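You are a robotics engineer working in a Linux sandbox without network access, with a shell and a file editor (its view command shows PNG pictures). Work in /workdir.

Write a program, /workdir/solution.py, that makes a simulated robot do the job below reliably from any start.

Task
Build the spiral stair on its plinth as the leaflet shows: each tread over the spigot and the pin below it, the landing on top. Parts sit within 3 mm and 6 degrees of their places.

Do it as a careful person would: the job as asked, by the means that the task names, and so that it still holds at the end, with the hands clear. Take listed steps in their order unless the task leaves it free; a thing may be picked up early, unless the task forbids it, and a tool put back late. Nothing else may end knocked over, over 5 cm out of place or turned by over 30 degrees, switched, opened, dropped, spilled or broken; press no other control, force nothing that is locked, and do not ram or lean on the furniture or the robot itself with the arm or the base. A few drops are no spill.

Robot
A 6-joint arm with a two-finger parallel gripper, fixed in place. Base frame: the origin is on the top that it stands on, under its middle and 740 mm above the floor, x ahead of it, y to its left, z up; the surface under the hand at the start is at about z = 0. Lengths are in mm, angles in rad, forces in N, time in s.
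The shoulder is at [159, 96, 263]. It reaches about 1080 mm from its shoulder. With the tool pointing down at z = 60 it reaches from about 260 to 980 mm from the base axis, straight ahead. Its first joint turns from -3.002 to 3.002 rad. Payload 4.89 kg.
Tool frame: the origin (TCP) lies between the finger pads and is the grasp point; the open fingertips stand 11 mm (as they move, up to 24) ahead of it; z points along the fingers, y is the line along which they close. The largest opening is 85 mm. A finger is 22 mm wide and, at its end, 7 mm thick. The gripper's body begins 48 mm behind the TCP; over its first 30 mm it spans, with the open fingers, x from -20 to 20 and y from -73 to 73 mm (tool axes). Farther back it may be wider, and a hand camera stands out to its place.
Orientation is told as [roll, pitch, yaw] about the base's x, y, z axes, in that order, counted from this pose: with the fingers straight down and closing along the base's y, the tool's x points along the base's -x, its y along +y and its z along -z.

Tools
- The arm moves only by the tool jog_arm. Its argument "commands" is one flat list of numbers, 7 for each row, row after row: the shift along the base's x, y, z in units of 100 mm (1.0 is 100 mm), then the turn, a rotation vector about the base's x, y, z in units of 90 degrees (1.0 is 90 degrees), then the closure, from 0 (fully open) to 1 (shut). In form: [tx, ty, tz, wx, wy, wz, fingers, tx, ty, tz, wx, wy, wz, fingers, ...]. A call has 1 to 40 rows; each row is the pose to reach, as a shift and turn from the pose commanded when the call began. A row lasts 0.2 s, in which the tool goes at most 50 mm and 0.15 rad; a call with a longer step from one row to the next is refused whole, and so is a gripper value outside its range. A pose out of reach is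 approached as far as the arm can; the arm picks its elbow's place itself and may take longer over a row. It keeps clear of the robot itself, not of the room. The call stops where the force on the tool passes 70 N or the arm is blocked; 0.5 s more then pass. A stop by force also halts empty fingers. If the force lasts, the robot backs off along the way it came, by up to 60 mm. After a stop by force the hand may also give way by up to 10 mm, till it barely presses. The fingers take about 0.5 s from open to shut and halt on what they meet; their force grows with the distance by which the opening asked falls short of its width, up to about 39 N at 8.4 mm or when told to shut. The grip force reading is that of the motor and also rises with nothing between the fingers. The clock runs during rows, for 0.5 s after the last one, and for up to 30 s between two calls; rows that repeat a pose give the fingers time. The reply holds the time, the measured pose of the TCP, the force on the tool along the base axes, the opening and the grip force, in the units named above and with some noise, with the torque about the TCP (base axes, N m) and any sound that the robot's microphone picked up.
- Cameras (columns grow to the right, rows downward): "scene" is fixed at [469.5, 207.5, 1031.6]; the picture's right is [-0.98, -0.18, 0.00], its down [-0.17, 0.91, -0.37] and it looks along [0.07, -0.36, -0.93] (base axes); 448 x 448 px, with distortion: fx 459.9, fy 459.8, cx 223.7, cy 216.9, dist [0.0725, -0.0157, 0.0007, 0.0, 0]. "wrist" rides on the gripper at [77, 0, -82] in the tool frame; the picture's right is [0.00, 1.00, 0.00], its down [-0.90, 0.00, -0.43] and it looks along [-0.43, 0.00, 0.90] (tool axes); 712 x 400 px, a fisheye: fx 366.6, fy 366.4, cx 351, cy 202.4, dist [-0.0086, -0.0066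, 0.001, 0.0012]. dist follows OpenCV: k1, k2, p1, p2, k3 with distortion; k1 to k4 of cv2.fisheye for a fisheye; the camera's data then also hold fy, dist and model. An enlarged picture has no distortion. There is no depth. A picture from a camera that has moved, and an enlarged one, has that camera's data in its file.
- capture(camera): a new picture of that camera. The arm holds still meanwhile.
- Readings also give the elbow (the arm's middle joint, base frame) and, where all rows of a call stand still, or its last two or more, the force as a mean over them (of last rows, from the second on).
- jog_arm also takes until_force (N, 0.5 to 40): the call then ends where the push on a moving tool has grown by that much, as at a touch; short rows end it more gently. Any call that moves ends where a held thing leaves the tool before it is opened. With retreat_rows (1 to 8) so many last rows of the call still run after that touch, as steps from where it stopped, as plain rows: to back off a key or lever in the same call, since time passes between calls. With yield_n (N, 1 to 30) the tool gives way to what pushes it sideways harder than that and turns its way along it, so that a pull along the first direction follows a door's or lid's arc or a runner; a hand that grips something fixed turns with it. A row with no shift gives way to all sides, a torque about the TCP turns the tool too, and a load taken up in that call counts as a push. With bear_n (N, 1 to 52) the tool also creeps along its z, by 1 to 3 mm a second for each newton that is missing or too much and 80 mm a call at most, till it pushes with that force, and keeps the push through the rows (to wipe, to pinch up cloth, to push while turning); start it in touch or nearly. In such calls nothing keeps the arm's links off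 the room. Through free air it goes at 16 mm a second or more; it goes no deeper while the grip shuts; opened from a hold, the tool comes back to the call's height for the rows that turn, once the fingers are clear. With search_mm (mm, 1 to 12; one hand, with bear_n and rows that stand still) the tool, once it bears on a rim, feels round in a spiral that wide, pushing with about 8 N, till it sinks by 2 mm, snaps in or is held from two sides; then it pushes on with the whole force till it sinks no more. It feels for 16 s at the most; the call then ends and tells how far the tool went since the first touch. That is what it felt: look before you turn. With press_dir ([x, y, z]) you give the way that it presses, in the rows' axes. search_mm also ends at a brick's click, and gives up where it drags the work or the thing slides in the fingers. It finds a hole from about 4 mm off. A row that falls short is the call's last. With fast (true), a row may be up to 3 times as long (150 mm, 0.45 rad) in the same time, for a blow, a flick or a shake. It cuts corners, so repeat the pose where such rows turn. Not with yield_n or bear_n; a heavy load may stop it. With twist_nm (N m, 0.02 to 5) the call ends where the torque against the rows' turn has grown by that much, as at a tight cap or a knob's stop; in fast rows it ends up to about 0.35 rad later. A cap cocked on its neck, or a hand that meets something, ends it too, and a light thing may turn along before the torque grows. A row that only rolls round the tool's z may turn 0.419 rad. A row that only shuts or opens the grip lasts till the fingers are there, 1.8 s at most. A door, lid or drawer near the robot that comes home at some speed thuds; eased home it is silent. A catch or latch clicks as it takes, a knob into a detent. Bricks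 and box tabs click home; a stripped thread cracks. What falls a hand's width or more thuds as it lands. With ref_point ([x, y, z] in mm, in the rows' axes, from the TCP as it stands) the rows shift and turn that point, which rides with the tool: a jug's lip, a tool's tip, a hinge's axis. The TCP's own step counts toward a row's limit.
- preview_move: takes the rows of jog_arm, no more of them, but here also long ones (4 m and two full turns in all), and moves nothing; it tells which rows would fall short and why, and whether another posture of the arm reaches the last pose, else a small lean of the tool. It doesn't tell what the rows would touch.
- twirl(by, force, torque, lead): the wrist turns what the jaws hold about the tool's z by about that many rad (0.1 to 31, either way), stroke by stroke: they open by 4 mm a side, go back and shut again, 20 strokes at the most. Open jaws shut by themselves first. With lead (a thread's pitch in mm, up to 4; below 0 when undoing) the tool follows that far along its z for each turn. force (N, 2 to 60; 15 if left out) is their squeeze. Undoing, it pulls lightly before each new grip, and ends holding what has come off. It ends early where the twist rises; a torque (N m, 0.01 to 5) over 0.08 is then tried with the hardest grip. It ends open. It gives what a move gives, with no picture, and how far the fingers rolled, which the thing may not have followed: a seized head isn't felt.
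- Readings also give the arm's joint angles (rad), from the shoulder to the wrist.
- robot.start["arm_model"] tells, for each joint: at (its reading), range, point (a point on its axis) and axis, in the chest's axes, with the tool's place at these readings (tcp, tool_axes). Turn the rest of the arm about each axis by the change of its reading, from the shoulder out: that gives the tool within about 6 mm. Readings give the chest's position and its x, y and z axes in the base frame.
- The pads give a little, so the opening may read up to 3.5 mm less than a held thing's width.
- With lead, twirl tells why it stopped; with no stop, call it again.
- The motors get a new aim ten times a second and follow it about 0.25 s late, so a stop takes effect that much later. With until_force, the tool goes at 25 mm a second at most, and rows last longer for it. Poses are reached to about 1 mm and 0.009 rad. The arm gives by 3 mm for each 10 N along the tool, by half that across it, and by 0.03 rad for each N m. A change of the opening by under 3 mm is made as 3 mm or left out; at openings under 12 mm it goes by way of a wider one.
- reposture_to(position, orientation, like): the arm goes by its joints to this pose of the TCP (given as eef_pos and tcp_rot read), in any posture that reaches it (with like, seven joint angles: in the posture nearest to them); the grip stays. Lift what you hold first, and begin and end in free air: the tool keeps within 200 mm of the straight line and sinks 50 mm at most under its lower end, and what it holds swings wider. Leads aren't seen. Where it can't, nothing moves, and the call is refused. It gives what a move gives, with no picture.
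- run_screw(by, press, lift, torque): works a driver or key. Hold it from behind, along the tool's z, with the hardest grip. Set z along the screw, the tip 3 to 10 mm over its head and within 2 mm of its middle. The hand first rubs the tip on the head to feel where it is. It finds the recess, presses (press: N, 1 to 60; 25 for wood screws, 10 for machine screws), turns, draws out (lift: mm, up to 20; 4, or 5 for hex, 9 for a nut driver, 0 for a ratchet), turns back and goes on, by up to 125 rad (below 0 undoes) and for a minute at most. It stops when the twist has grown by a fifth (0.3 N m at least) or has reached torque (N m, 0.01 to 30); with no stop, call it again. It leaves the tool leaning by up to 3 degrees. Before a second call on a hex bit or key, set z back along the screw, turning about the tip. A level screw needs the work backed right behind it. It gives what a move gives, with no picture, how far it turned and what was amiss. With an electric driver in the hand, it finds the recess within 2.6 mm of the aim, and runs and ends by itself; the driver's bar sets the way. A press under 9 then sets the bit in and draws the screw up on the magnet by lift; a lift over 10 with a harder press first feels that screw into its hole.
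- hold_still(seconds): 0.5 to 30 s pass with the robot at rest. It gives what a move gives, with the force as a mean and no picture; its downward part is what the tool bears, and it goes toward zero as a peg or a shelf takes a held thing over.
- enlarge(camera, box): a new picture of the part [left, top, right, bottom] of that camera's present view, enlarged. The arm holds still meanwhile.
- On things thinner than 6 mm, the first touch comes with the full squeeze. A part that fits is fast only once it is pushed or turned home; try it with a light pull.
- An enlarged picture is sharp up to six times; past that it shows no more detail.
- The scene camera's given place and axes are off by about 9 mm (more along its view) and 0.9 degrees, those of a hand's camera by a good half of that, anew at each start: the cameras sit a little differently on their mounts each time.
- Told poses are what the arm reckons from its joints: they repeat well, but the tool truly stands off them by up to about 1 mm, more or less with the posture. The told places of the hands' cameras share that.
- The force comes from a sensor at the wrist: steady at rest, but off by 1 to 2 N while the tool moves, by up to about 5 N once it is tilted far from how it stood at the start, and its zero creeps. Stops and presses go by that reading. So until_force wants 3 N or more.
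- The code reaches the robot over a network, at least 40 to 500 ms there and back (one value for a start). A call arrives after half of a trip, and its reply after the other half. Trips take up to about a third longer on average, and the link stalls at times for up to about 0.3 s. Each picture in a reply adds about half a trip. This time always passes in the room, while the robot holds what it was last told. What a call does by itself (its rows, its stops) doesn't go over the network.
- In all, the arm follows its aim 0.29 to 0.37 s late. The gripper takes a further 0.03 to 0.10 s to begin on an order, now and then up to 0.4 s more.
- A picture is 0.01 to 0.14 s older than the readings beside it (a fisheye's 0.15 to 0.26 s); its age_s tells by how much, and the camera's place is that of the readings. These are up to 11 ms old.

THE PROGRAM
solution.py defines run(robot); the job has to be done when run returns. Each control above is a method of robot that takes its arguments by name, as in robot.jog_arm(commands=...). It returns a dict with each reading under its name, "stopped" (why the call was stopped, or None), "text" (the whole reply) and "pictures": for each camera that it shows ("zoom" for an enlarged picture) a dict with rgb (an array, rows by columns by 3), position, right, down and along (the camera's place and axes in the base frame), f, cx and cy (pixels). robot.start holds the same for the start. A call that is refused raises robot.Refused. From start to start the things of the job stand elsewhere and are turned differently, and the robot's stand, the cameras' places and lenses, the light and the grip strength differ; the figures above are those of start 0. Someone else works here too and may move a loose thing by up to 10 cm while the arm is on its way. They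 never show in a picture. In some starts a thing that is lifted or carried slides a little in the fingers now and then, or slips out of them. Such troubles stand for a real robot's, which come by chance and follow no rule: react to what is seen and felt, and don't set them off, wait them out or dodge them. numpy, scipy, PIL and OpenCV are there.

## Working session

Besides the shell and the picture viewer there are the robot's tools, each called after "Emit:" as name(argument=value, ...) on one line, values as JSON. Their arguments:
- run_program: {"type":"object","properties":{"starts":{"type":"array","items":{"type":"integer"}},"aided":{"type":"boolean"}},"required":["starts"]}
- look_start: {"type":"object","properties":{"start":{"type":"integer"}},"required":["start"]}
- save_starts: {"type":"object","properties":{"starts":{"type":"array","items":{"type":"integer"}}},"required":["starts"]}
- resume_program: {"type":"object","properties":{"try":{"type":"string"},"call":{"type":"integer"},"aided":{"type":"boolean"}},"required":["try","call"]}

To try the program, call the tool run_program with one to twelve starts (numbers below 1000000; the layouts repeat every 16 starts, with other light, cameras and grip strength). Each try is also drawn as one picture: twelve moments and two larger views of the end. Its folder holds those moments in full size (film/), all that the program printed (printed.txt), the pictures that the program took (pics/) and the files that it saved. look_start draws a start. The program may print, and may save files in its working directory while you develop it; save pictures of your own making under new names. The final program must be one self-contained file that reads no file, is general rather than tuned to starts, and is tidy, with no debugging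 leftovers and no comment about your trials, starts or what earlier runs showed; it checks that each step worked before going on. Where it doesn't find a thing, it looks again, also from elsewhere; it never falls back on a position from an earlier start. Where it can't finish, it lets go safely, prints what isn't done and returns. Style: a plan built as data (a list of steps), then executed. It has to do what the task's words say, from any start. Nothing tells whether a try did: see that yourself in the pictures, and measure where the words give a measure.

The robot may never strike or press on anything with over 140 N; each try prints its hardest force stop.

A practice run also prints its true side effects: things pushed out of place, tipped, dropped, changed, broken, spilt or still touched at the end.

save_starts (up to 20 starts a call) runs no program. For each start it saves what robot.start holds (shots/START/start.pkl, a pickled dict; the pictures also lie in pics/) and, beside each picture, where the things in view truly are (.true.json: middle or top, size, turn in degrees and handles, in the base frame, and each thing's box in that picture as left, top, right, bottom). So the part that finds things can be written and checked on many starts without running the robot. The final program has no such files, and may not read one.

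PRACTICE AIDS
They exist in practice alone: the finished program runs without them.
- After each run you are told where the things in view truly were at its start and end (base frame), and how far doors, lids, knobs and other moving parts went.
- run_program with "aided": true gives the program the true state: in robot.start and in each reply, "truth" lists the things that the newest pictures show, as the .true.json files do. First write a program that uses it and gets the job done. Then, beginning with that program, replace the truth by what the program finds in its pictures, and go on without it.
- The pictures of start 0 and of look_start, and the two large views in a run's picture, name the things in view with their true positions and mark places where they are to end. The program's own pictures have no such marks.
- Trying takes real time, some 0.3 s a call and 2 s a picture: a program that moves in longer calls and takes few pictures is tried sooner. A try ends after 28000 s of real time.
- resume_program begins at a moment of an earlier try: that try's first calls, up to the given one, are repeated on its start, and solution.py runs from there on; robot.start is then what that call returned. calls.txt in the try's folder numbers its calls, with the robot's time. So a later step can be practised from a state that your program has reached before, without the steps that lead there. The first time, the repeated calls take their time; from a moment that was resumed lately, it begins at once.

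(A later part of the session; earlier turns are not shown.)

```bash
cd /workdir && wc -l src/*.py && cat build.sh && cat src/p8_job.py
```

```text
   19 src/p0_head.py
  202 src/p1_geometry.py
  111 src/p2_kit.py
  273 src/p3_pictures.py
  151 src/p4_arm.py
   72 src/p5_grips.py
  109 src/p6_bench.py
  234 src/p7_survey.py
  329 src/p8_job.py
 1500 total
#!/bin/bash
cd /workdir
python - "$@" <<'P'
import glob,sys,pickle
s='\n\n'.join(open(f).read().rstrip('\n')+'\n' for f in sorted(glob.glob('src/p*.py')))
if 'final' not in sys.argv:
    s+=open('hooks.py').read()+'\nARM_MODEL='+repr(pickle.load(open('shots/0/start.pkl','rb'))['arm_model'])+'\n'
    for f in sys.argv[1:]: s+=open(f).read()
open('solution.py','w').write(s)
P
python -c "import solution"
# ---------------------------------------------------------------- the job

HOVER = 17.0                                 # a part this high over its seat is just clear of the spigot
OVERHEAD = 72.0                              # and this high it is clear of the balusters
MOST_HANDLINGS = 7                           # times that parts are taken in one attempt at a step
MOST_DEAD_ENDS = 3
# What is tried with a part, in turn: to seat it (None) or to park it in one of its stances, and with what margin.
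STAGES = [*product(([None], [0], [1, 2], [3]), (3.0, 0.7)), ([0, 1, 2, 3], -1.5)]


class Builder(Surveyor):
    """Takes the parts and sets them on the stair."""

    def __init__(self, robot):
        super().__init__(robot)
        self.tried = []                      # poses of the tool at which parts were to be taken or parked

    def next_seat(self):
        return self.stair.place @ seat(len(self.built))

    def is_next(self, part):
        return len(self.built) < len(KIT) and part.shape is KIT[len(self.built)]

    def staleness(self, tool):
        """How often about this pose was tried before."""
        return sum(np.exp(-norm(np.divide(difference(tool, old), (40.0, 0.4))) ** 2) for old in self.tried)

    # ---- planning

    def over_seat(self, load, height):
        """The tool's pose at which its load is that high over the next seat."""
        return shifted(self.next_seat(), UP * height) @ inverse(load.place)

    def can_seat(self, grip, load, but=()):
        """Whether the hand, holding a part so, can set it on the stair and draw back."""
        path = [self.over_seat(load, height) for height in (0.0, HOVER, 35.0, 55.0, OVERHEAD)]
        path += [backed(path[0], distance) for distance in (25.0, 50.0, APPROACH)]
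        return (grip.firm and self.is_next(load) and all(map(self.arm.reaches, path))
                and all(self.free(tool, grip.opening, 0.5, but) for tool in path))

    def on_handle(self):
        """Whether the fingers stand as far apart as the handle is wide."""
        return abs(self.arm.width - self.grip.width) < 4.5

    def fit_to_seat(self):
        return self.on_handle() and self.can_seat(self.grip, self.held)

    def parking_spots(self, but):
        """Spots between the leaflet and the bench's front edge, the roomiest and handiest first."""
        spots = apply(self.leaflet.place, box_corners(range(-420, -119, 60), range(-320, 321, 80), (0,)))
        taken = np.vstack([thing.wire()[::5] for thing in self.things(but)]) * LEVEL
        room = np.minimum(norm(spots[:, None] - taken, axis=2).min(1), 160.0)
        strain = np.maximum(abs(norm(self.arm.outward(spots), axis=1) - 600) - 80, 0.0)
        return spots[np.argsort(strain / 3 - room)[:8]]

    def parkings(self, grip, load, stance, but=()):
        """Poses of the tool at which the load rests in that stance, clear of other things."""
        pointing = load.place[2, :3]
        if slant(stance @ pointing) > MOST_LEAN + MOST_ROCK:
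            return
        for spot in self.parking_spots(but):
            rest = resting(load.shape, as_set_down(stance, pointing), spot, 0.0)
            tools = [place @ inverse(load.place) for place in spun(load.shape, rest, np.radians(range(0, 360, 30)))]
            for tool in sorted(tools, key=lambda tool: abs(self.arm.spin(tool)) + 5 * self.staleness(tool)):
                path = [tool, shifted(tool, UP * OVERHEAD), backed(tool, APPROACH)]
                if (all(map(self.arm.reaches, path)) and self.clear(load.carried_by(tool), 25.0, but, -np.inf)
                        and all(self.free(tool, grip.opening, 1.0, but) for tool in path)):
                    yield tool

    def can_take(self, part, grip, margin):
        """Whether the hand can come to the grip and lift the part away."""
        tool, load = part.place @ grip.tool, Part(part.shape, inverse(grip.tool))
        way_in = [backed(tool, distance) for distance in (0.0, 15.0, 35.0, 60.0, APPROACH)]
        way_out = [shifted(tool, UP * HOVER) for tool in way_in]
        floor = np.clip(part.wire()[:, 2].min(), 0.0, BOARD_TOP)
        return (all(map(self.arm.reaches, way_in + way_out))
                and all(self.free(tool, grip.opening, margin, [part], floor) for tool in way_in)
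                and all(self.clear(load.carried_by(tool), margin - 2.0, [part]) for tool in way_out))

    def pick_plans(self, part, stance, margin):
        """Ways (cost, part, grip) to take the part and park it in that stance or, with none, seat it."""
        options, distance = [], norm(part.middle() - self.stair.middle())
        for grip in grips(part.shape):
            tool = part.place @ grip.tool
            leans = slant(tool[:3, 2]), slant(grip.tool[:3, 2] if stance is None else stance @ grip.tool[:3, 2])
            if leans[0] < MOST_LEAN and leans[1] < MOST_LEAN + MOST_ROCK and (grip.firm or stance is not None):
                effort = sum(leans) * 0.7 + norm(leans) ** 2 + self.staleness(tool) * (0.2 if grip.firm else 1.5)
                options.append((effort, grip))
        for effort, rough in sorted(options, key=lambda option: option[0] + option[1].cost):
            if not self.arm.reaches(part.place @ rough.tool):
                continue
            grip = next((grip for grip in rough.variants if self.can_take(part, grip, margin)), None)
            if grip:
                load = Part(part.shape, inverse(grip.tool))
                if (self.can_seat(grip, load, [part]) if stance is None
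                        else next(self.parkings(grip, load, stance, [part]), None) is not None):
                    yield effort + grip.cost + distance / 300, part, grip

    def choices(self):
        """Parts and grips to go on with, the best first. A part in the stair's way comes before all others."""
        in_way = [part for part in self.loose if clash(STAIRWELL, self.stair.place, part.shape, part.place, 0.0)]
        parts = in_way or list(filter(self.is_next, self.loose))
        for kinds, margin in STAGES:
            aims = [(part, None if kind is None else stances(part.shape)[kind]) for part, kind in product(parts, kinds)]
            plans = [self.pick_plans(part, stance, margin) for part, stance in aims
                     if stance is None or lean(stance) < lean(part.place) + 0.6]
            yield from (plan[1:] for plan in islice(heapq.merge(*plans, key=lambda plan: plan[0]), 30))

    # ---- handling

    def approach(self):
        """Brings the open hand over the part that is best taken next."""
        for part, grip in self.choices():
            tool, self.arm.opening = part.place @ grip.tool, grip.opening + 20
            path = self.route(backed(tool, APPROACH), [tool])
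            if path:
                self.tried.append(tool)
                self.arm.move(path)
                return part, grip
        self.loose = []
        raise DeadEnd(f"no {KIT[len(self.built)].name} can be gripped where it lies")

    def pick(self):
        arm = self.arm
        part, grip = self.approach()
        name, planned = part.shape.name, part.place
        if not self.measure(part, 15.0):
            self.lose(part)
            raise Setback(f"the {name} is no longer where it was")
        if not alike(planned, part.place, 8.0, 0.1):
            raise Setback(f"the {name} has shifted")
        arm.opening = grip.opening
        arm.move(line(arm.commanded, backed(part.place @ grip.tool, APPROACH), 20.0))
        touched = arm.slide(part.place @ grip.tool, 5.0, until_force=6.0)
        if touched or not self.measure(part, 8.0) or not alike(part.place @ grip.tool, arm.tool, 5.0, 0.15):
            arm.slide(backed(arm.commanded, APPROACH))
            raise Setback(f"the fingers did not get round the {name}")
        if not alike(part.place @ grip.tool, arm.tool, 1.2, 0.03):
            arm.slide(part.place @ grip.tool, 3.0, until_force=6.0)
        arm.set_opening(0.0)
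        self.loose.remove(part)
        self.held, self.grip = Part(part.shape, inverse(grip.tool)), grip
        if not self.on_handle():
            self.release()
            raise Setback(f"the fingers did not close on the {name} as planned")
        taken, lifted = arm.commanded, shifted(arm.commanded, UP * HOVER)
        stopped = arm.follow(line(taken, lifted, 5.0) + line(lifted, backed(lifted, APPROACH), 20.0))
        if (not self.measure_held() and grip.firm) or stopped or not self.on_handle():
            arm.slide(taken, 3.0, until_force=4.0)
            self.lose(self.release())
            raise Setback(f"the {name} slid as it was lifted")

    def release(self):
        """Opens the fingers, draws back, and returns the part as it was left."""
        part = self.held.carried_by(self.arm.tool)
        self.arm.set_opening(self.grip.opening)
        self.held = None
        self.loose.append(part)
        self.arm.slide(backed(self.arm.commanded, APPROACH), 15.0)
        return part

    def lower(self):
        """Lowers the held part till it stands on what is under it."""
        height = self.held.carried_by(self.arm.commanded).wire()[:, 2].min()
        self.arm.slide(shifted(self.arm.commanded, -UP * (height + 1.0)), 3.0, until_force=4.0)

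    def park(self):
        """Sets the held part down on the bench, upright if it can be, and looks how it came to rest."""
        goals = (tool for stance in stances(self.held.shape) for tool in self.parkings(self.grip, self.held, stance))
        if not self.go(shifted(tool, UP * OVERHEAD) for tool in goals):
            raise Setback(f"there is no place to set the {self.held.shape.name} down")
        self.lower()
        self.tried.append(self.arm.tool)
        part = self.release()
        down = -part.place[2, :3]
        stance = min(stances(part.shape), key=lambda stance: slant(stance @ down))
        part.place = part.place @ pose(turn(unit(cross(-stance[2], down)) * slant(stance @ down)))
        if not (self.look_at(part, 280.0) and self.measure(part, 25.0)):
            self.lose(part)

    def measure_seat(self):
        """Looks past the held part at the top of the stair."""
        stair, over = self.stair, self.over_seat(self.held, OVERHEAD + 8)
        top = self.built[-1] if self.built else Part(PLINTH, np.eye(4))
        points = apply(stair.place @ seat(len(self.built) - 1), TREAD.wire[abs(TREAD.wire[:, 2] - 28) < 9])
        sideways = unit(over[:3, 1] * LEVEL)
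        options = [shifted(over, aside * sideways + back * cross(UP, sideways))
                   for aside, back in product((-90, -65, -40, 65, 90, 115), (-30, 0, 30))]
        options.sort(key=lambda tool: difference(tool, over)[0] / 400 - self.foreseen(tool, [stair]).shows(points).mean())
        if not self.go(options):
            return False
        seen = self.measure_held()
        view = self.snap(points, 12.0 if self.built else 45.0, [stair])
        place, share = locate(view, top.shape, [stair.place @ top.place], 8.0, spread=(3, 3, 1, 0.004, 0.004, 0.05))
        if share < SURE:
            self.stair_moved = True
            raise Setback("the stair is no longer where it was")
        stair.place = levelled(place) @ inverse(top.place)
        return seen

    def set_on_stair(self):
        """Lowers the held part over the spigot and the pin, and lets go once it is on them."""
        arm, load = self.arm, self.held
        over = self.over_seat(load, OVERHEAD)
        arm.move(line(arm.commanded, over, 25.0))
        try:
            arm.move(line(over, self.over_seat(load, HOVER), 5.0), until_force=6.0)
            if not self.measure_held():
                raise Setback(f"it is not to be seen how the {load.shape.name} sits in the fingers")
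            arm.move(line(arm.commanded, self.over_seat(load, HOVER), 5.0))
            miss = (self.next_seat() - load.carried_by(arm.tool).place)[:3, 3] * LEVEL
            ends = [shifted(self.over_seat(load, height), 0.7 * miss) for height in (HOVER, -3.5)]
            arm.follow(ends[:1] + line(*ends, 1.5), until_force=12.0)
            gap = load.carried_by(arm.tool).place[2, 3] - self.next_seat()[2, 3]
            if not -2.5 < gap < SPIGOT_HEIGHT - 2.0 or arm.width < 2.0:
                raise Setback(f"the {load.shape.name} did not go over the spigot")
        except Setback:
            arm.slide(shifted(arm.commanded, UP * (over[2, 3] - arm.commanded[2, 3])), 8.0)
            raise
        part = self.release()
        arm.set_opening(FULL_OPENING)
        if not (self.measure(part, 8.0) or self.look_at(part, 260.0, self.other_side()) and self.measure(part, 15.0)):
            self.lose(part)
        if not self.count_in():
            raise Setback(f"the {part.shape.name} does not sit in its place")

    def count_in(self):
        """Counts a part that was seen on the next seat as built."""
        for part in filter(self.is_next, self.loose):
            if alike(part.place, self.next_seat(), 3.0, 0.04) and abs((part.place - self.next_seat())[2, 3]) < 2.0:
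                self.loose.remove(part)
                self.built.append(Part(part.shape, seat(len(self.built))))
                self.stair.shape = Shape("stair").join(self.stair.shape, np.eye(4)).join(part.shape, self.built[-1].place)
                return True
        return False

    # ---- steps

    def add_part(self, level):
        """Brings the stair up to its part number `level`. A part may have to be set down and taken anew."""
        for _ in range(MOST_HANDLINGS):
            if not self.held:
                self.find_parts()
                self.count_in()
                if len(self.built) > level:
                    return
                self.pick()
            elif not self.measure_held():
                self.park()
                continue
            if self.fit_to_seat() and self.measure_seat() and self.fit_to_seat():
                self.set_on_stair()
            else:
                self.park()
        raise Setback("setting the part down and taking it anew did not help")

    def check_stair(self):
        """With the hand well clear, sees that every part is in its place on the plinth."""
        stair = self.stair
        if not (self.look_at(stair, 340.0, self.other_side()) and self.measure_stair()):
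            raise Setback("the stair is not to be seen as it should be")
        view = self.snap(stair.wire(), 5.0, [stair])
        whole = refine(view, stair.shape, stair.place, (5, 5, 5, 0.02, 0.02, 0.02))
        parts, others = [part.carried_by(whole) for part in self.built], view.blockers
        for number, part in enumerate(parts, 1):
            view.blockers = others + [(other.shape, other.place) for other in parts if other is not part]
            place, share = locate(view, part.shape, [part.place], 4.0, spread=(2, 2, 1, 0.01, 0.01, 0.05))
            if share < SURE - 0.1 or not alike(place, part.place, 3.0, np.radians(6.0)):
                raise Setback(f"part {number} is not seen within 3 mm and 6 degrees of its place")

    def take_stock(self):
        """After a setback: notes a lost part, brings the hand into the clear, and finds a moved stair."""
        arm = self.arm
        arm.read(self.robot.hold_still(seconds=0.5))
        if self.held and arm.width < 2.0:
            self.lose(self.held.carried_by(arm.tool))
            self.held = None
        if not self.passable(arm.commanded, 5.0):
            arm.slide(backed(shifted(arm.commanded, UP * 25), 35.0), 5.0, until_force=10.0)
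        if self.stair_moved and not (self.look_at(self.stair, 400.0) and self.measure_stair()):
            if not (self.look_at(self.stair, 400.0, self.other_side()) and self.measure_stair()):
                raise Setback("the stair is not to be found")

    def let_go(self):
        """Leaves the hand empty and clear."""
        with suppress(Setback, self.robot.Refused):
            self.take_stock()
        with suppress(Setback, self.robot.Refused):
            if self.held:
                self.park()
        with suppress(self.robot.Refused):
            if self.held:
                self.lower()
                self.release()

    def carry_out(self, step):
        """Attempts a step till it has worked. False if it never did."""
        dead_ends = 0
        for attempt in range(step.attempts):
            try:
                if attempt:
                    self.take_stock()
                step.action(self, *step.arguments)
                return True
            except (Setback, self.robot.Refused) as setback:
                print(f"{step.name}: {setback}")
                dead_ends += isinstance(setback, DeadEnd)
                if dead_ends == MOST_DEAD_ENDS:
                    break
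        return False


Step = namedtuple("Step", "name action arguments attempts")
PLAN = [Step("find the plinth", Builder.find_plinth, (), 3),
        Step("calibrate the cameras", Builder.calibrate, (), 4),
        Step("find the treads and the landing", Builder.find_parts, (), 3),
        *[Step(f"fit tread {level + 1}", Builder.add_part, (level,), 14) for level in range(5)],
        Step("fit the landing", Builder.add_part, (5,), 14),
        Step("check the stair", Builder.check_stair, (), 3)]


def run(robot):
    builder = Builder(robot)
    for number, step in enumerate(PLAN):
        if not builder.carry_out(step):
            builder.let_go()
            print("Not done:", "; ".join(step.name for step in PLAN[number:]))
            return
    print("The stair is built.")
```

```bash
cd /workdir && cat src/p0_head.py src/p1_geometry.py src/p2_kit.py
```

```text
"""Builds the model spiral stair: five treads and the landing, each over the spigot and the pin below it.

Things are found by colour, then measured by fitting their shapes to the edges in enlarged pictures.
Lengths are in mm and angles in rad; a pose is a 4 x 4 matrix, in the base frame unless said otherwise.
"""
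import copy
import heapq
import re
from collections import namedtuple
from contextlib import suppress
from functools import cached_property, lru_cache
from itertools import combinations, islice, product

import cv2
import numpy as np
from numpy.linalg import norm
from scipy.optimize import least_squares
from scipy.spatial import ConvexHull
from scipy.spatial.transform import Rotation
# ---------------------------------------------------------------- poses

UP = np.array([0.0, 0.0, 1.0])
LEVEL = np.array([1.0, 1.0, 0.0])            # a factor that takes the height out of a vector
FINGERS_DOWN = np.diag([-1.0, 1.0, -1.0])


def pose(rotation=None, position=(0.0, 0.0, 0.0)):
    matrix = np.eye(4)
    if rotation is not None:
        matrix[:3, :3] = rotation
    matrix[:3, 3] = position
    return matrix


def cross(a, b):
    return np.array([a[1] * b[2] - a[2] * b[1], a[2] * b[0] - a[0] * b[2], a[0] * b[1] - a[1] * b[0]])


def frame(x_axis, y_axis, position):
    return pose(np.array([x_axis, y_axis, cross(x_axis, y_axis)]).T, position)


def turn(vector):
    return cv2.Rodrigues(np.asarray(vector, float))[0]


def turn_vector(rotation):
    return Rotation.from_matrix(rotation).as_rotvec()


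def about_z(angle):
    return turn(UP * angle)


def inverse(matrix):
    return pose(matrix[:3, :3].T, -matrix[:3, :3].T @ matrix[:3, 3])


def apply(matrix, points):
    return np.asarray(points, float) @ matrix[:3, :3].T + matrix[:3, 3]


def shifted(matrix, offset):
    return pose(matrix[:3, :3], matrix[:3, 3] + offset)


def nudged(matrix, change):
    """The pose shifted by change[:3] and turned about its own origin by change[3:]."""
    return pose(turn(change[3:]) @ matrix[:3, :3], matrix[:3, 3] + change[:3])


def swung(matrix, centre, angle):
    """The pose turned about the vertical through the centre."""
    return pose(about_z(angle), centre) @ shifted(matrix, -centre)


def heading(matrix):
    return np.arctan2(matrix[1, 0], matrix[0, 0])


def levelled(matrix):
    return pose(about_z(heading(matrix)), matrix[:3, 3])


def lean(matrix):
    return np.arccos(np.clip(matrix[2, 2], -1.0, 1.0))


def difference(first, second):
    """Distance and angle between two poses."""
    return norm(first[:3, 3] - second[:3, 3]), norm(turn_vector(first[:3, :3] @ second[:3, :3].T))


def alike(first, second, distance, angle):
    return bool(np.less(difference(first, second), (distance, angle)).all())


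def unit(vectors):
    return vectors / np.maximum(norm(vectors, axis=-1, keepdims=True), 1e-9)


def wrap(angle):
    return (angle + np.pi) % (2 * np.pi) - np.pi


def polar(radius, angle, height=0.0):
    radius, angle, height = np.broadcast_arrays(radius, angle, height)
    return np.stack([radius * np.cos(angle), radius * np.sin(angle), height], -1)


def box_corners(xs, ys, zs):
    return np.array([[x, y, z] for x in xs for y in ys for z in zs], float)


# ---------------------------------------------------------------- shapes

class Shape:
    """A rigid thing as a set of convex solids, with the edges that a camera may see of it."""

    def __init__(self, name):
        self.name = name
        self.solids = []                     # bounding planes, and centre and radius of a ball around
        self.wire = np.zeros((0, 3))         # points along the solids' edges
        self.creases = np.zeros((0, 6))      # point, direction
        self.flanks = np.zeros((0, 5))       # point on an upright axis, radius, slope

    def add_wire(self, points):
        wire = np.vstack([self.wire, points])
        self.wire = wire[np.unique((wire / 3).round(), axis=0, return_index=True)[1]]
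        self.low, self.high = wire.min(0), wire.max(0)
        self.middle = (self.low + self.high) / 2
        self.radius = norm(wire - self.middle, axis=1).max()
        return self

    def solid(self, corners):
        hull, centre = ConvexHull(corners), corners.mean(0)
        self.solids.append((np.unique(hull.equations.round(5), axis=0), centre, norm(corners - centre, axis=1).max()))
        pairs = {tuple(sorted(pair)) for face in hull.simplices for pair in combinations(face, 2)}
        return self.add_wire(np.vstack([corners] + [
            np.linspace(corners[a], corners[b], int(norm(corners[a] - corners[b]) / 4) + 2) for a, b in pairs]))

    def join(self, other, place):
        """Adds another shape, which stands upright at the pose."""
        rotation, back = place[:3, :3], inverse(place)
        self.solids += [(planes @ back, apply(place, centre), radius) for planes, centre, radius in other.solids]
        creases = np.c_[apply(place, other.creases[:, :3]), other.creases[:, 3:] @ rotation.T]
        self.creases = np.vstack([self.creases, creases])
        self.flanks = np.vstack([self.flanks, np.c_[apply(place, other.flanks[:, :3]), other.flanks[:, 3:]]])
        return self.add_wire(apply(place, other.wire))

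    def crease(self, start, end, spacing=2.0):
        count = max(1, round(norm(end - start) / spacing))
        points = start + np.outer((np.arange(count) + 0.5) / count, end - start)
        self.creases = np.vstack([self.creases, np.c_[points, np.tile(unit(end - start), (count, 1))]])
        return self

    def slab(self, outline, low, high, spacing=2.0):
        for level in (low, high):
            for start, end in zip(outline, np.roll(outline, -1, 0)):
                self.crease(start + UP * level, end + UP * level, spacing)
        return self.solid(np.vstack([outline + UP * low, outline + UP * high]))

    def ring(self, centre, radius, spacing=1.5):
        angles = np.linspace(0, 2 * np.pi, max(10, round(2 * np.pi * radius / spacing)), endpoint=False)
        self.creases = np.vstack([self.creases, np.c_[centre + polar(radius, angles), polar(1.0, angles + np.pi / 2)]])
        return self

    def turned(self, centre, profile, rims=(), spacing=1.5):
        """A turned piece from its (radius, height) profile; rims lists the profile's sharp corners."""
        around = np.linspace(0, 2 * np.pi, 16, endpoint=False)
        for (r0, z0), (r1, z1) in zip(profile, profile[1:]):
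            count = max(1, round((z1 - z0) / spacing))
            part = (np.arange(count) + 0.5) / count
            axis = centre + np.outer(z0 + part * (z1 - z0), UP)
            slope = np.full(count, (r1 - r0) / (z1 - z0))
            self.flanks = np.vstack([self.flanks, np.c_[axis, r0 + part * (r1 - r0), slope]])
        for radius, height in (profile[i] for i in rims):
            self.ring(centre + UP * height, radius, spacing)
        return self.solid(np.vstack([centre + polar(r, around, z) for r, z in profile]))

    @lru_cache(maxsize=3000)
    def edges(self, eye):
        """Points and directions of those creases and outlines that can be seen from the eye."""
        axis, radius, slope = self.flanks[:, :3], self.flanks[:, 3], self.flanks[:, 4]
        sight = eye - axis
        cosine = (radius + slope * sight[:, 2]) / np.maximum(norm(sight[:, :2], axis=1), 1e-6)
        found = [self.creases]
        for side in (-1, 1):
            angle = np.arctan2(sight[:, 1], sight[:, 0]) + side * np.arccos(np.clip(cosine, -1, 1))
            outline = np.c_[axis + polar(radius, angle), unit(polar(slope, angle, 1.0))]
            found.append(outline[abs(cosine) < 0.95])
        found = np.vstack(found)
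        return np.hsplit(found[~self.hides(found[:, :3], np.array(eye), -0.15)], 2)

    def hides(self, points, eye, margin):
        """Which points lie behind or inside the shape, grown by the margin."""
        hidden = np.zeros(len(points), bool)
        sights = unit(points - eye)
        for planes, centre, radius in self.solids:
            aside = norm(centre - eye) ** 2 - (sights @ (centre - eye)) ** 2
            near = ~hidden & (aside < (radius + 2) ** 2)
            start = points[near] @ planes[:, :3].T + planes[:, 3] - margin
            rate = (eye - points[near]) @ planes[:, :3].T + 1e-9
            enter = np.where(rate < 0, -start / rate, 0.0).max(1, initial=0.0)
            leave = np.where(rate > 0, -start / rate, 1.0).min(1, initial=1.0)
            hidden[near] = enter < leave
        return hidden

    def holds(self, points, margin):
        """Whether any of the points lies in the shape, grown by the margin."""
        points = points[((points > self.low - margin - 1) & (points < self.high + margin + 1)).all(1)]
        return len(points) > 0 and any(((points @ planes[:, :3].T + planes[:, 3]).max(1) < margin).any()
                                       for planes, _, _ in self.solids)


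def clash(first, first_place, second, second_place, margin):
    """Whether two shapes come nearer to each other than the margin."""
    between = inverse(first_place) @ second_place
    if norm(apply(between, second.middle) - first.middle) > first.radius + second.radius + margin:
        return False
    return first.holds(apply(between, second.wire), margin) or second.holds(apply(inverse(between), first.wire), margin)
# ---------------------------------------------------------------- the kit and the hand

RISE = 24.0                                  # height of a hub
PIN_RADIUS = 72.0                            # pins and feet stand this far from the stair's axis
STEP_ANGLE = np.radians(45.0)                # from a tread's foot to its pin
PLINTH_TOP = 22.0
PLINTH_PIN_ANGLE = np.radians(-2.5)
SPIGOT_HEIGHT = 12.0
BOARD_TOP = 8.0                              # the parts are laid out on boards, or lie beside them
AXIS = np.zeros(3)


def add_spigot_and_pin(shape, level, pin_angle):
    shape.turned(AXIS, [(5.9, level), (5.9, level + 8.7), (3.8, level + SPIGOT_HEIGHT)], (0, 2), 1.2)
    return shape.turned(polar(PIN_RADIUS, pin_angle), [(2.9, level), (2.9, level + 5.2), (1.2, level + 7.8)], (0, 2), 1.0)


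def stair_part(name, last_angle, balusters):
    """Hub, plate, foot and balusters. The origin is under the hub; angles are in degrees here."""
    shape = Shape(name).turned(AXIS, [(14.85, 0.0), (14.85, RISE)], (0, 1))
    rim = polar(86.0, np.radians(np.linspace(-29.0, last_angle, 9)))
    shape.face = np.vstack([polar(13.3, np.radians(-58.3)), rim, polar(13.3, np.radians(last_angle + 29.3))])
    shape.slab(shape.face, 18.0, 23.7)
    foot = polar(PIN_RADIUS, -STEP_ANGLE / 2)
    shape.turned(foot, [(6.7, 0.0), (6.7, 18.0)], (0,)).ring(foot, 3.4).ring(AXIS, 6.4)
    for post in polar(PIN_RADIUS, np.radians(balusters)):
        shape.turned(post, [(2.3, 23.7), (2.3, 68.0)], (0,))
        shape.turned(post, [(2.3, 68.0), (3.6, 71.0), (2.0, 75.0)], (2,), 1.0)
    return shape


def make_tread():
    return add_spigot_and_pin(stair_part("tread", 29.0, [-22.5]), RISE, STEP_ANGLE / 2)


def make_landing():
    shape = stair_part("landing", 64.0, [-22.5, 17.75, 58.0])
    shape.turned(AXIS, [(6.8, RISE), (6.8, 68.2), (3.8, 72.0)], (0,))
    shape.turned(AXIS, [(3.8, 72.0), (7.5, 79.2), (3.1, 87.0)], (2,))
    rail = polar(PIN_RADIUS, np.radians(np.linspace(-22.5, 58.0, 5)), 66.0)
    for ends in zip(rail, rail[1:]):
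        shape.solid(np.vstack([end + box_corners((-2, 2), (-2, 2), (-2, 2)) for end in ends]))
    return shape


def make_plinth():
    shape = Shape("plinth")
    shape.face = polar(88.9 * np.sqrt(2), np.radians([45, 135, 225, 315]))
    shape.slab(shape.face, 7.8, PLINTH_TOP - 0.8, 4.0).solid(box_corners((-88, 88), (-88, 88), (0, 7)))
    shape.turned(polar(PIN_RADIUS, PLINTH_PIN_ANGLE), [(8.2, PLINTH_TOP - 1), (8.2, PLINTH_TOP + 0.1)], (1,), 0.7)
    return add_spigot_and_pin(shape, PLINTH_TOP, PLINTH_PIN_ANGLE)


TREAD, LANDING, PLINTH = make_tread(), make_landing(), make_plinth()
STAIRWELL = Shape("room for the stair").turned(AXIS, [(90.0, PLINTH_TOP), (90.0, 300.0)])
# The leaflet stands on a sloping card; its origin is the middle of the lower edge, with x pointing backward.
LEAFLET_SLOPE = np.array([193.0, 0.0, 265.0])
LEAFLET = Shape("leaflet").solid(np.vstack([box_corners((0, 193), (-210, 210), (0,)),
                                            box_corners((193,), (-210, 210), (265,))]))
WALL_BEHIND_LEAFLET = 200.0                  # from the leaflet's lower edge
POST = np.array([-45.0, -185.0, 0.0])        # stands on the robot's own base plate
STAND = (Shape("robot's stand").solid(box_corners((-110, 138), (-238, 110), (68, 100)))
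         .solid(POST + box_corners((-50, 50), (-45, 45), (100, 600)))
         .turned(np.array([60.0, 0.0, 0.0]), [(76, 100), (62, 340)]))
WRIST = Shape("wrist").solid(box_corners((-145, 50), (-190, 45), (-50, 50)))
FOREARM = Shape("forearm").solid(box_corners((0, 390), (-45, 55), (-45, 45)))


def seat(level):
    """The place of the stair's part number `level`, from 0, in the plinth's axes."""
    return pose(about_z(PLINTH_PIN_ANGLE + (level + 0.5) * STEP_ANGLE), UP * (PLINTH_TOP + level * RISE))


@lru_cache(maxsize=None)
def stances(shape):
    """How a part may be turned when it rests: upright, on either side, upside down."""
    tips = [(0, 0), (90, -109), (90, 144), (170, 18)] if shape is LANDING else [(0, 0), (90, -109), (90, 109), (133, 109)]
    return [turn(polar(angle, toward + np.pi / 2)) for angle, toward in np.radians(tips)]


def resting(shape, rotation, spot, height):
    """The pose of a part that is turned so and rests at that height, with its middle over the spot."""
    return pose(rotation, (spot - rotation @ shape.middle) * LEVEL + UP * (height - (shape.wire @ rotation[2]).min()))


def fingertip(opening):
    """How far the fingertips stand ahead of the TCP."""
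    return np.interp(opening, [0, 17, 34, 51, 68, 85], [24.0, 24.5, 23.5, 21.0, 17.0, 11.0])


@lru_cache(maxsize=None)
def finger_shape(opening):
    """Pads, fingers and their links, in tool axes."""
    shape, inner, tip = Shape("fingers"), opening / 2, fingertip(opening)
    outer = 62 + opening / 8
    pieces = [(11, [(inner, tip), (inner + 7, tip), (inner + 8, tip - 38), (inner, tip - 38)]),
              (14, [(inner + 3, tip - 20), (inner + 12, tip - 20), (inner + 28, tip - 46), (inner + 3, tip - 50)]),
              (20, [(inner + 2, tip - 40), (inner + 28, tip - 46), (outer, -58), (outer, -80), (10, -80), (10, -60)])]
    for side, (half_width, outline) in product((-1, 1), pieces):
        shape.solid(np.array([[x, side * y, z] for x in (-half_width, half_width) for y, z in outline], float))
    return shape


@lru_cache(maxsize=None)
def hand_shape(opening):
    """The gripper with its camera and the arm's last link, in tool axes."""
    shape = Shape("hand").join(finger_shape(opening), np.eye(4))
    shape.solid(box_corners((-20, 20), (-40, 40), (-80, -48)))
    shape.solid(box_corners((-58, 60), (-18, 18), (-130, -84)))
    shape.solid(box_corners((60, 100), (-14, 14), (-115, -77)))
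    return shape.turned(AXIS, [(52, -300), (52, -190), (39, -76)])
```

```bash
cd /workdir && cat src/p4_arm.py src/p5_grips.py src/p6_bench.py
```

```text
# ---------------------------------------------------------------- the arm

FULL_OPENING = 85.0
ROWS_IN_A_CALL = 28
SPIN_LIMIT = 2.97                            # of the last joint
ELBOW_SPAN = (158.0, 808.0)                  # usable distances from the shoulder to the forearm's end
ELBOW_REAR = 165.0                           # the elbow stays over the stand, as a wall may be right behind it
POST_ROOM = (128.0, 60.0)                    # from the stand's post to the middles of upper arm and forearm


class Setback(Exception):
    """A step did not work as meant."""


class DeadEnd(Setback):
    """A setback that a further attempt is unlikely to mend."""


def line(start, end, step):
    """Poses along the straight way and the shortest turn, without the first."""
    change = np.r_[end[:3, 3] - start[:3, 3], turn_vector(end[:3, :3] @ start[:3, :3].T)]
    count = int(max(norm(change[:3]) / step, norm(change[3:]) / 0.1)) + 1
    return [nudged(start, change * (k + 1) / count) for k in range(count)]


class Arm:
    """Moves the tool through poses, and knows which of them the arm reaches in its elbow-up posture."""

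    def __init__(self, robot):
        self.robot = robot
        self.read(robot.start)
        self.commanded = self.tool
        self.rear = np.array([-1.0, 0.0, 0.0])           # the way to where a wall may be
        self.opening = float(np.clip(self.width, 0.0, FULL_OPENING))
        model = robot.start["arm_model"]
        points, axes = np.array(model["point"]), np.array(model["axis"])
        flat = points - np.outer(points @ axes[1], axes[1])
        wrist = points[5] + axes[5] * ((points[6] - points[5]) @ axes[5])
        self.shoulder = points[0] + robot.start["chest position"]
        self.upper_length, self.fore_length = norm(flat[3] - flat[1]), norm(flat[4] - flat[3])
        self.upper_offset, self.wrist_offset = (points[[1, 5]] - points[0]) @ axes[1]
        self.wrist_link, self.hand_length = norm(wrist - points[5]), norm(model["tcp"] - wrist)

    def read(self, reply):
        self.tool = pose(Rotation.from_euler("xyz", reply["tcp_rot"]).as_matrix() @ FINGERS_DOWN, reply["eef_pos"])
        self.width = reply["grip_width"]
        return reply

    def outward(self, point):
        return (point - self.shoulder) * LEVEL

    def wrist(self, position, pointing):
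        """The wrist's centre, with x along the last link but one and y along the elbow's axis."""
        centre = position - self.hand_length * pointing
        x, y, _ = centre - self.shoulder
        bearing = np.arctan2(y, x) - np.arcsin(min(1.0, self.wrist_offset / np.hypot(x, y)))
        side = np.array([-np.sin(bearing), np.cos(bearing), 0.0])
        return frame(unit(cross(pointing, side)), side, centre)

    def forearm(self, wrist):
        """The forearm's end, with x toward the elbow and y along the elbow's axis."""
        side, end = wrist[:3, 1], apply(wrist, [-self.wrist_link, -self.wrist_offset, 0.0])
        span = norm(end - self.shoulder)
        cosine = (span ** 2 + self.fore_length ** 2 - self.upper_length ** 2) / (2 * span * self.fore_length)
        return frame(turn(side * np.arccos(np.clip(cosine, -1, 1))) @ (self.shoulder - end) / span, side, end)

    def spin(self, tool):
        """The last joint's angle at a pose of the tool."""
        link = self.wrist(tool[:3, 3], tool[:3, 2])[:3, 0]
        return np.arctan2(link @ tool[:3, 1], -link @ tool[:3, 0])

    def tool_at(self, position, pointing, spin):
        link = self.wrist(position, pointing)[:3, 0]
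        return frame(-link, cross(link, pointing), position) @ pose(about_z(spin))

    def reaches(self, tool):
        wrist = self.wrist(tool[:3, 3], tool[:3, 2])
        link, side, forearm = wrist[:3, 0], wrist[:3, 1], self.forearm(wrist)
        ahead, back, end = cross(side, UP), forearm[:3, 0], forearm[:3, 3] - self.shoulder
        if not ELBOW_SPAN[0] < norm(end) < ELBOW_SPAN[1] or end @ ahead < 30 or abs(side @ tool[:3, 2]) > 0.86:
            return False
        elbow = forearm[:3, 3] + self.fore_length * back
        upper_arm = np.linspace(self.shoulder, elbow, 5) + self.upper_offset * side
        links = np.array([upper_arm, np.linspace(elbow, forearm[:3, 3], 5)])
        if (elbow - self.shoulder) @ ahead < 0 and ((links - self.shoulder) @ self.rear).max() > ELBOW_REAR:
            return False
        pitch = np.arctan2(-back @ ahead, -back[2]) % (2 * np.pi) + np.arctan2(link[2], link @ ahead)
        return (all(norm((links - POST) * LEVEL, axis=2).min(1) > POST_ROOM) and 0.3 < pitch < 4.2
                and abs(np.arctan2(ahead[1], ahead[0])) < 2.9 and abs(self.spin(tool)) < SPIN_LIMIT)

    def swing(self, start, end, step):
        """Poses along a straight way on which the last joint turns evenly, so never through its end."""
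        first, last = (np.r_[tool[:3, 3], tool[:3, 2], self.spin(tool)] for tool in (start, end))
        count = int(norm(end[:3, 3] - start[:3, 3]) / step) + 1
        while True:
            path = [self.tool_at(mix[:3], unit(mix[3:6]), mix[6]) for mix in np.linspace(first, last, count + 1)]
            widest = max(difference(a, b)[1] for a, b in zip(path, path[1:]))
            if widest < 0.135 or count > 150:
                return path[1:]
            count = min(int(count * widest / 0.13) + 1, 151)

    def rows(self, path):
        """The path as the rows of a move, with turns counted on past half a circle."""
        rows, rotation = [], np.zeros(3)
        for tool in path:
            short = turn_vector(tool[:3, :3] @ self.commanded[:3, :3].T)
            long = short - 2 * np.pi * unit(short)
            rotation = long if norm(long - rotation) < norm(short - rotation) else short
            rows += [*(tool - self.commanded)[:3, 3] / 100, *rotation / (np.pi / 2), 1 - self.opening / FULL_OPENING]
        return [float(number) for number in rows]

    def first_refused(self, path):
        """Asks the robot about the path. Returns the first pose that it would not reach, if any."""
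        picked = path[::-1][::len(path) // 39 + 1][::-1]
        try:
            text = self.robot.preview_move(commands=self.rows(picked))["text"]
        except self.robot.Refused:
            return picked[0]
        row = re.search(r"\(row (\d+):", text)
        return picked[int(row[1]) - 1 if row else 0] if "fall short" in text else None

    def jog(self, path, **options):
        """One call's worth of a move. Returns why it did not get to the end, if so."""
        for rows in (path, path[-1:] * 3):
            reply = self.read(self.robot.jog_arm(commands=self.rows(rows), **options))
            self.commanded = path[-1]
            if reply["stopped"] or "out of reach" in reply["text"]:
                break
            if alike(self.tool, self.commanded, 7.0, 0.04):
                return None
        self.commanded = self.tool
        return reply["stopped"] or "the arm fell short"

    def follow(self, path, **options):
        """Moves through the poses and lets the arm settle. Returns why it stopped early, if it did."""
        path = path if options else path + path[-1:]
        pieces = (path[first:first + ROWS_IN_A_CALL] for first in range(0, len(path), ROWS_IN_A_CALL))
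        return next(filter(None, (self.jog(piece, **options) for piece in pieces)), None)

    def move(self, path, **options):
        reason = self.follow(path, **options)
        if reason:
            raise Setback(reason)

    def slide(self, goal, step=20.0, **options):
        """Goes straight from the commanded pose to the goal, or as far as it gets."""
        return self.follow(line(self.commanded, goal, step), **options)

    def set_opening(self, opening):
        self.opening = opening
        self.follow([self.commanded] * 2)
# ---------------------------------------------------------------- grips

APPROACH = 85.0                              # length of the straight way into and out of a grip
MOST_LEAN = np.radians(58.0)                 # of the tool near the bench
MOST_ROCK = np.radians(33.0)                 # a part let go at this tilt still rocks onto its base

# A place at which a part can be held: its pose in the part's axes, its width, how far past it the fingertips may
# go, the tool's possible swivels about its z, its cost, and whether it is firm enough to set the part on the stair.
Handle = namedtuple("Handle", "place width depths swivels cost firm")
ALL_ROUND = (-8, 8, -172, 172, *range(-165, 181, 15))
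PITCHES = (0, *(side * pitch for pitch in (8, 16, 24, 32, 40, 50, 60, 75, 90, 105, 120, 135, 150) for side in (-1, 1)))
HUB = Handle(pose(None, UP * 15), 30, (9.0, 5.5), ALL_ROUND, 1.0, True)
HUB_END = Handle(pose(None, UP * 6), 30, (9.0, 5.5, 3.0), ALL_ROUND, 4.0, False)
SPIGOT = Handle(pose(None, UP * 30), 12, (7.0, 4.8, 3.3, 2.0), ALL_ROUND, 4.0, False)
NEWEL = Handle(pose(None, UP * 47), 14, (18.0, 8.0, 4.0), ALL_ROUND, 0.0, True)
PLATES = [Handle(frame(polar(1.0, angle + np.pi / 2), UP, polar(66.0, angle, 20.85)), 6, (18.0, 8.0, 0.0), (0, 180),
                 2.0, False) for angle in np.radians([-1.0, 38.0])]


class Grip:
    """A way to hold a part by a handle, with the tool swivelled about it and pitched (in degrees)."""

    def __init__(self, shape, handle, swivel, pitch):
        self.shape, self.handle, self.width, self.opening = shape, handle, handle.width, handle.width + 16
        self.rotation = (handle.place[:3, :3] @ about_z(np.radians(swivel + 180)) @ FINGERS_DOWN
                         @ turn([0, np.radians(pitch), 0]))
        askew = abs(swivel - (15 if shape is LANDING else 0)) if handle.swivels is ALL_ROUND else abs(pitch)
        self.cost = handle.cost + min(askew / 60, 0.6 + askew / 300)
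        self.firm = handle.firm and askew <= 45 and abs(pitch) <= 32     # and the part is in the camera's view
        self.tool = self.tool_for(handle.depths[1], 0.0)                 # in the part's axes

    def tool_for(self, depth, aside):
        return pose(self.rotation, self.handle.place[:3, 3] - self.rotation @ [aside, 0, fingertip(self.width) - depth])

    @cached_property
    def variants(self):
        """The grip with the handle at those places on the pads at which the hand meets no more of the part."""
        off_plate = 3.0 * self.rotation[0, 0] if self.handle is HUB else 0.0
        asides = sorted((0.0, -3.0, 3.0, -6.0, 6.0, -8.5, 8.5), key=lambda aside: abs(aside - off_plate))
        found = []
        for rank, depth in enumerate(self.handle.depths):
            for aside in islice((aside for aside in asides if self.fits(self.tool_for(depth, aside))), 2):
                found.append(copy.copy(self))
                found[-1].tool = self.tool_for(depth, aside)
                found[-1].cost += 0.8 * rank + (aside - off_plate) ** 2 / 60
        return sorted(found, key=lambda grip: grip.cost)

    def fits(self, tool):
        ways = [(self.width + 2, 0.0, 1.0)] + [(self.opening, back, 0.6) for back in (0, 10, 20, 35, 50, 65)]
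        return not any(clash(self.shape, np.eye(4), hand_shape(opening), backed(tool, back), margin)
                       for opening, back, margin in ways)


@lru_cache(maxsize=None)
def grips(shape):
    handles = (HUB, HUB_END, NEWEL, *PLATES) if shape is LANDING else (HUB, HUB_END, SPIGOT, PLATES[0])
    return [Grip(shape, handle, *angles) for handle in handles for angles in product(handle.swivels, PITCHES)]


def backed(tool, distance):
    return shifted(tool, -distance * tool[:3, 2])


def slant(pointing):
    """A direction's angle from straight down."""
    return np.arccos(np.clip(-pointing[2], -1.0, 1.0))


def as_set_down(stance, pointing):
    """A part's stance, tilted as far as needed for a tool that points so in the part's axes."""
    pointing = stance @ pointing
    return turn(unit(cross(pointing, -UP)) * max(slant(pointing) - MOST_LEAN, 0.0)) @ stance
# ---------------------------------------------------------------- the bench

SURE = 0.55                                  # share of a thing's edges that a picture must bear out
CERTAIN = 0.72                               # at this share no better fit is looked for
KIT = [TREAD] * 5 + [LANDING]


class Part:
    def __init__(self, shape, place):
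        self.shape, self.place = shape, place

    def middle(self):
        return apply(self.place, self.shape.middle)

    def wire(self):
        return apply(self.place, self.shape.wire)

    def carried_by(self, place):
        return Part(self.shape, place @ self.place)


class Bench:
    """What is known of the things on the bench, and the ways to move among them."""

    def __init__(self, robot):
        self.robot, self.arm = robot, Arm(robot)
        self.stand = Part(STAND, np.eye(4))
        self.leaflet = None
        self.stair = None                    # the plinth with what is built on it, as one part
        self.built = []                      # parts on the stair, placed in the plinth's axes
        self.loose = []
        self.held = None                     # placed in the tool's axes
        self.grip = None

    def things(self, but=()):
        return [thing for thing in (self.stair, self.leaflet, self.stand, *self.loose) if thing and thing not in but]

    def clear(self, body, margin, but=(), floor=0.0):
        """Whether a body keeps the margin to the bench, the wall and the things."""
        points = body.wire()
        if points[:, 2].min() < floor + margin:
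            return False
        if self.leaflet and apply(inverse(self.leaflet.place), points)[:, 0].max() > WALL_BEHIND_LEAFLET:
            return False
        rooms = {LEAFLET: min(4 * margin, margin + 12.0), STAND: min(margin, 4.0)}
        return not any(clash(thing.shape, thing.place, body.shape, body.place, rooms.get(thing.shape, margin))
                       for thing in self.things(but))

    def free(self, tool, opening, margin, but=(), floor=0.0):
        """Whether hand, wrist and forearm are clear at a pose of the tool."""
        wrist = self.arm.wrist(tool[:3, 3], tool[:3, 2])
        return (self.clear(Part(hand_shape(round(opening)), tool), margin, but, floor)
                and self.clear(Part(WRIST, wrist), 10.0, [self.stand])
                and self.clear(Part(FOREARM, self.arm.forearm(wrist)), 10.0, [self.stand]))

    def passable(self, tool, margin):
        """Whether the arm is clear at the pose, with what it holds."""
        if self.held:
            return self.clear(self.held.carried_by(tool), margin) and self.free(tool, self.grip.width, margin)
        return self.free(tool, max(self.arm.opening, self.arm.width), margin)

    def aloft(self, tool, height):
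        """A pose over the given one, shifted toward the middle of the arm's range as far as needed."""
        position = np.array([*tool[:2, 3], max(tool[2, 3], height)])
        outward = self.arm.outward(position)
        for shift in np.arange(0, 300, 15) * np.sign(550 - norm(outward)):
            raised = self.arm.tool_at(position + shift * unit(outward), tool[:3, 2], self.arm.spin(tool))
            if self.arm.reaches(raised):
                break
        return raised

    def ways(self, start, goal):
        """Lists of poses to pass through: up, across and down, ever higher; at last first round the base."""
        arm, top = self.arm, max(start[2, 3], goal[2, 3])
        for height in top + np.array([0, 50, 110, 190]):
            first, last = self.aloft(start, height), self.aloft(goal, height)
            outward = arm.outward((first + last)[:3, 3] / 2)
            middle = arm.shoulder * LEVEL + unit(outward) * np.clip(norm(outward), 450, 700) + UP * height
            yield [first, last]
            yield [first, arm.tool_at(middle, -UP, (arm.spin(start) + arm.spin(goal)) / 2), last]
        sense = np.sign(cross(arm.outward(start[:3, 3]), arm.outward(goal[:3, 3]))[2])
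        arc = [swung(start, arm.shoulder, sense * angle) for angle in np.arange(0.04, 0.6, 0.04)]
        yield [*arc, self.aloft(arc[-1], top), self.aloft(goal, top)]

    def route(self, goal, then=()):
        """A free way from here to the goal that the robot can follow, along with the poses after it; or None."""
        arm, start = self.arm, self.arm.commanded
        if not (arm.reaches(goal) and self.passable(goal, 2.0)):
            return None
        for way in self.ways(start, goal):
            corners, path = [start, *way, goal], []
            for here, there in zip(corners, corners[1:]):
                path += arm.swing(here, there, 30.0) + [there]
            between = [tool for tool in path if not alike(tool, start, 25.0, 0.25)]
            margins = [2.0 if alike(tool, start, 65, 0.3) or alike(tool, goal, 65, 0.3) else 10.0 for tool in between]
            if all(map(arm.reaches, between)) and all(map(self.passable, between, margins)):
                refused = arm.first_refused(path + list(then))
                if refused is None:
                    return path
                if any(alike(refused, tool, 35.0, 0.2) for tool in (goal, *then)):
                    break
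        return None

    def go(self, goals):
        """Goes to the first of the poses that can be reached. False if there is none."""
        path = next(filter(None, map(self.route, goals)), None)
        if path:
            self.arm.move(path)
        return path is not None
```

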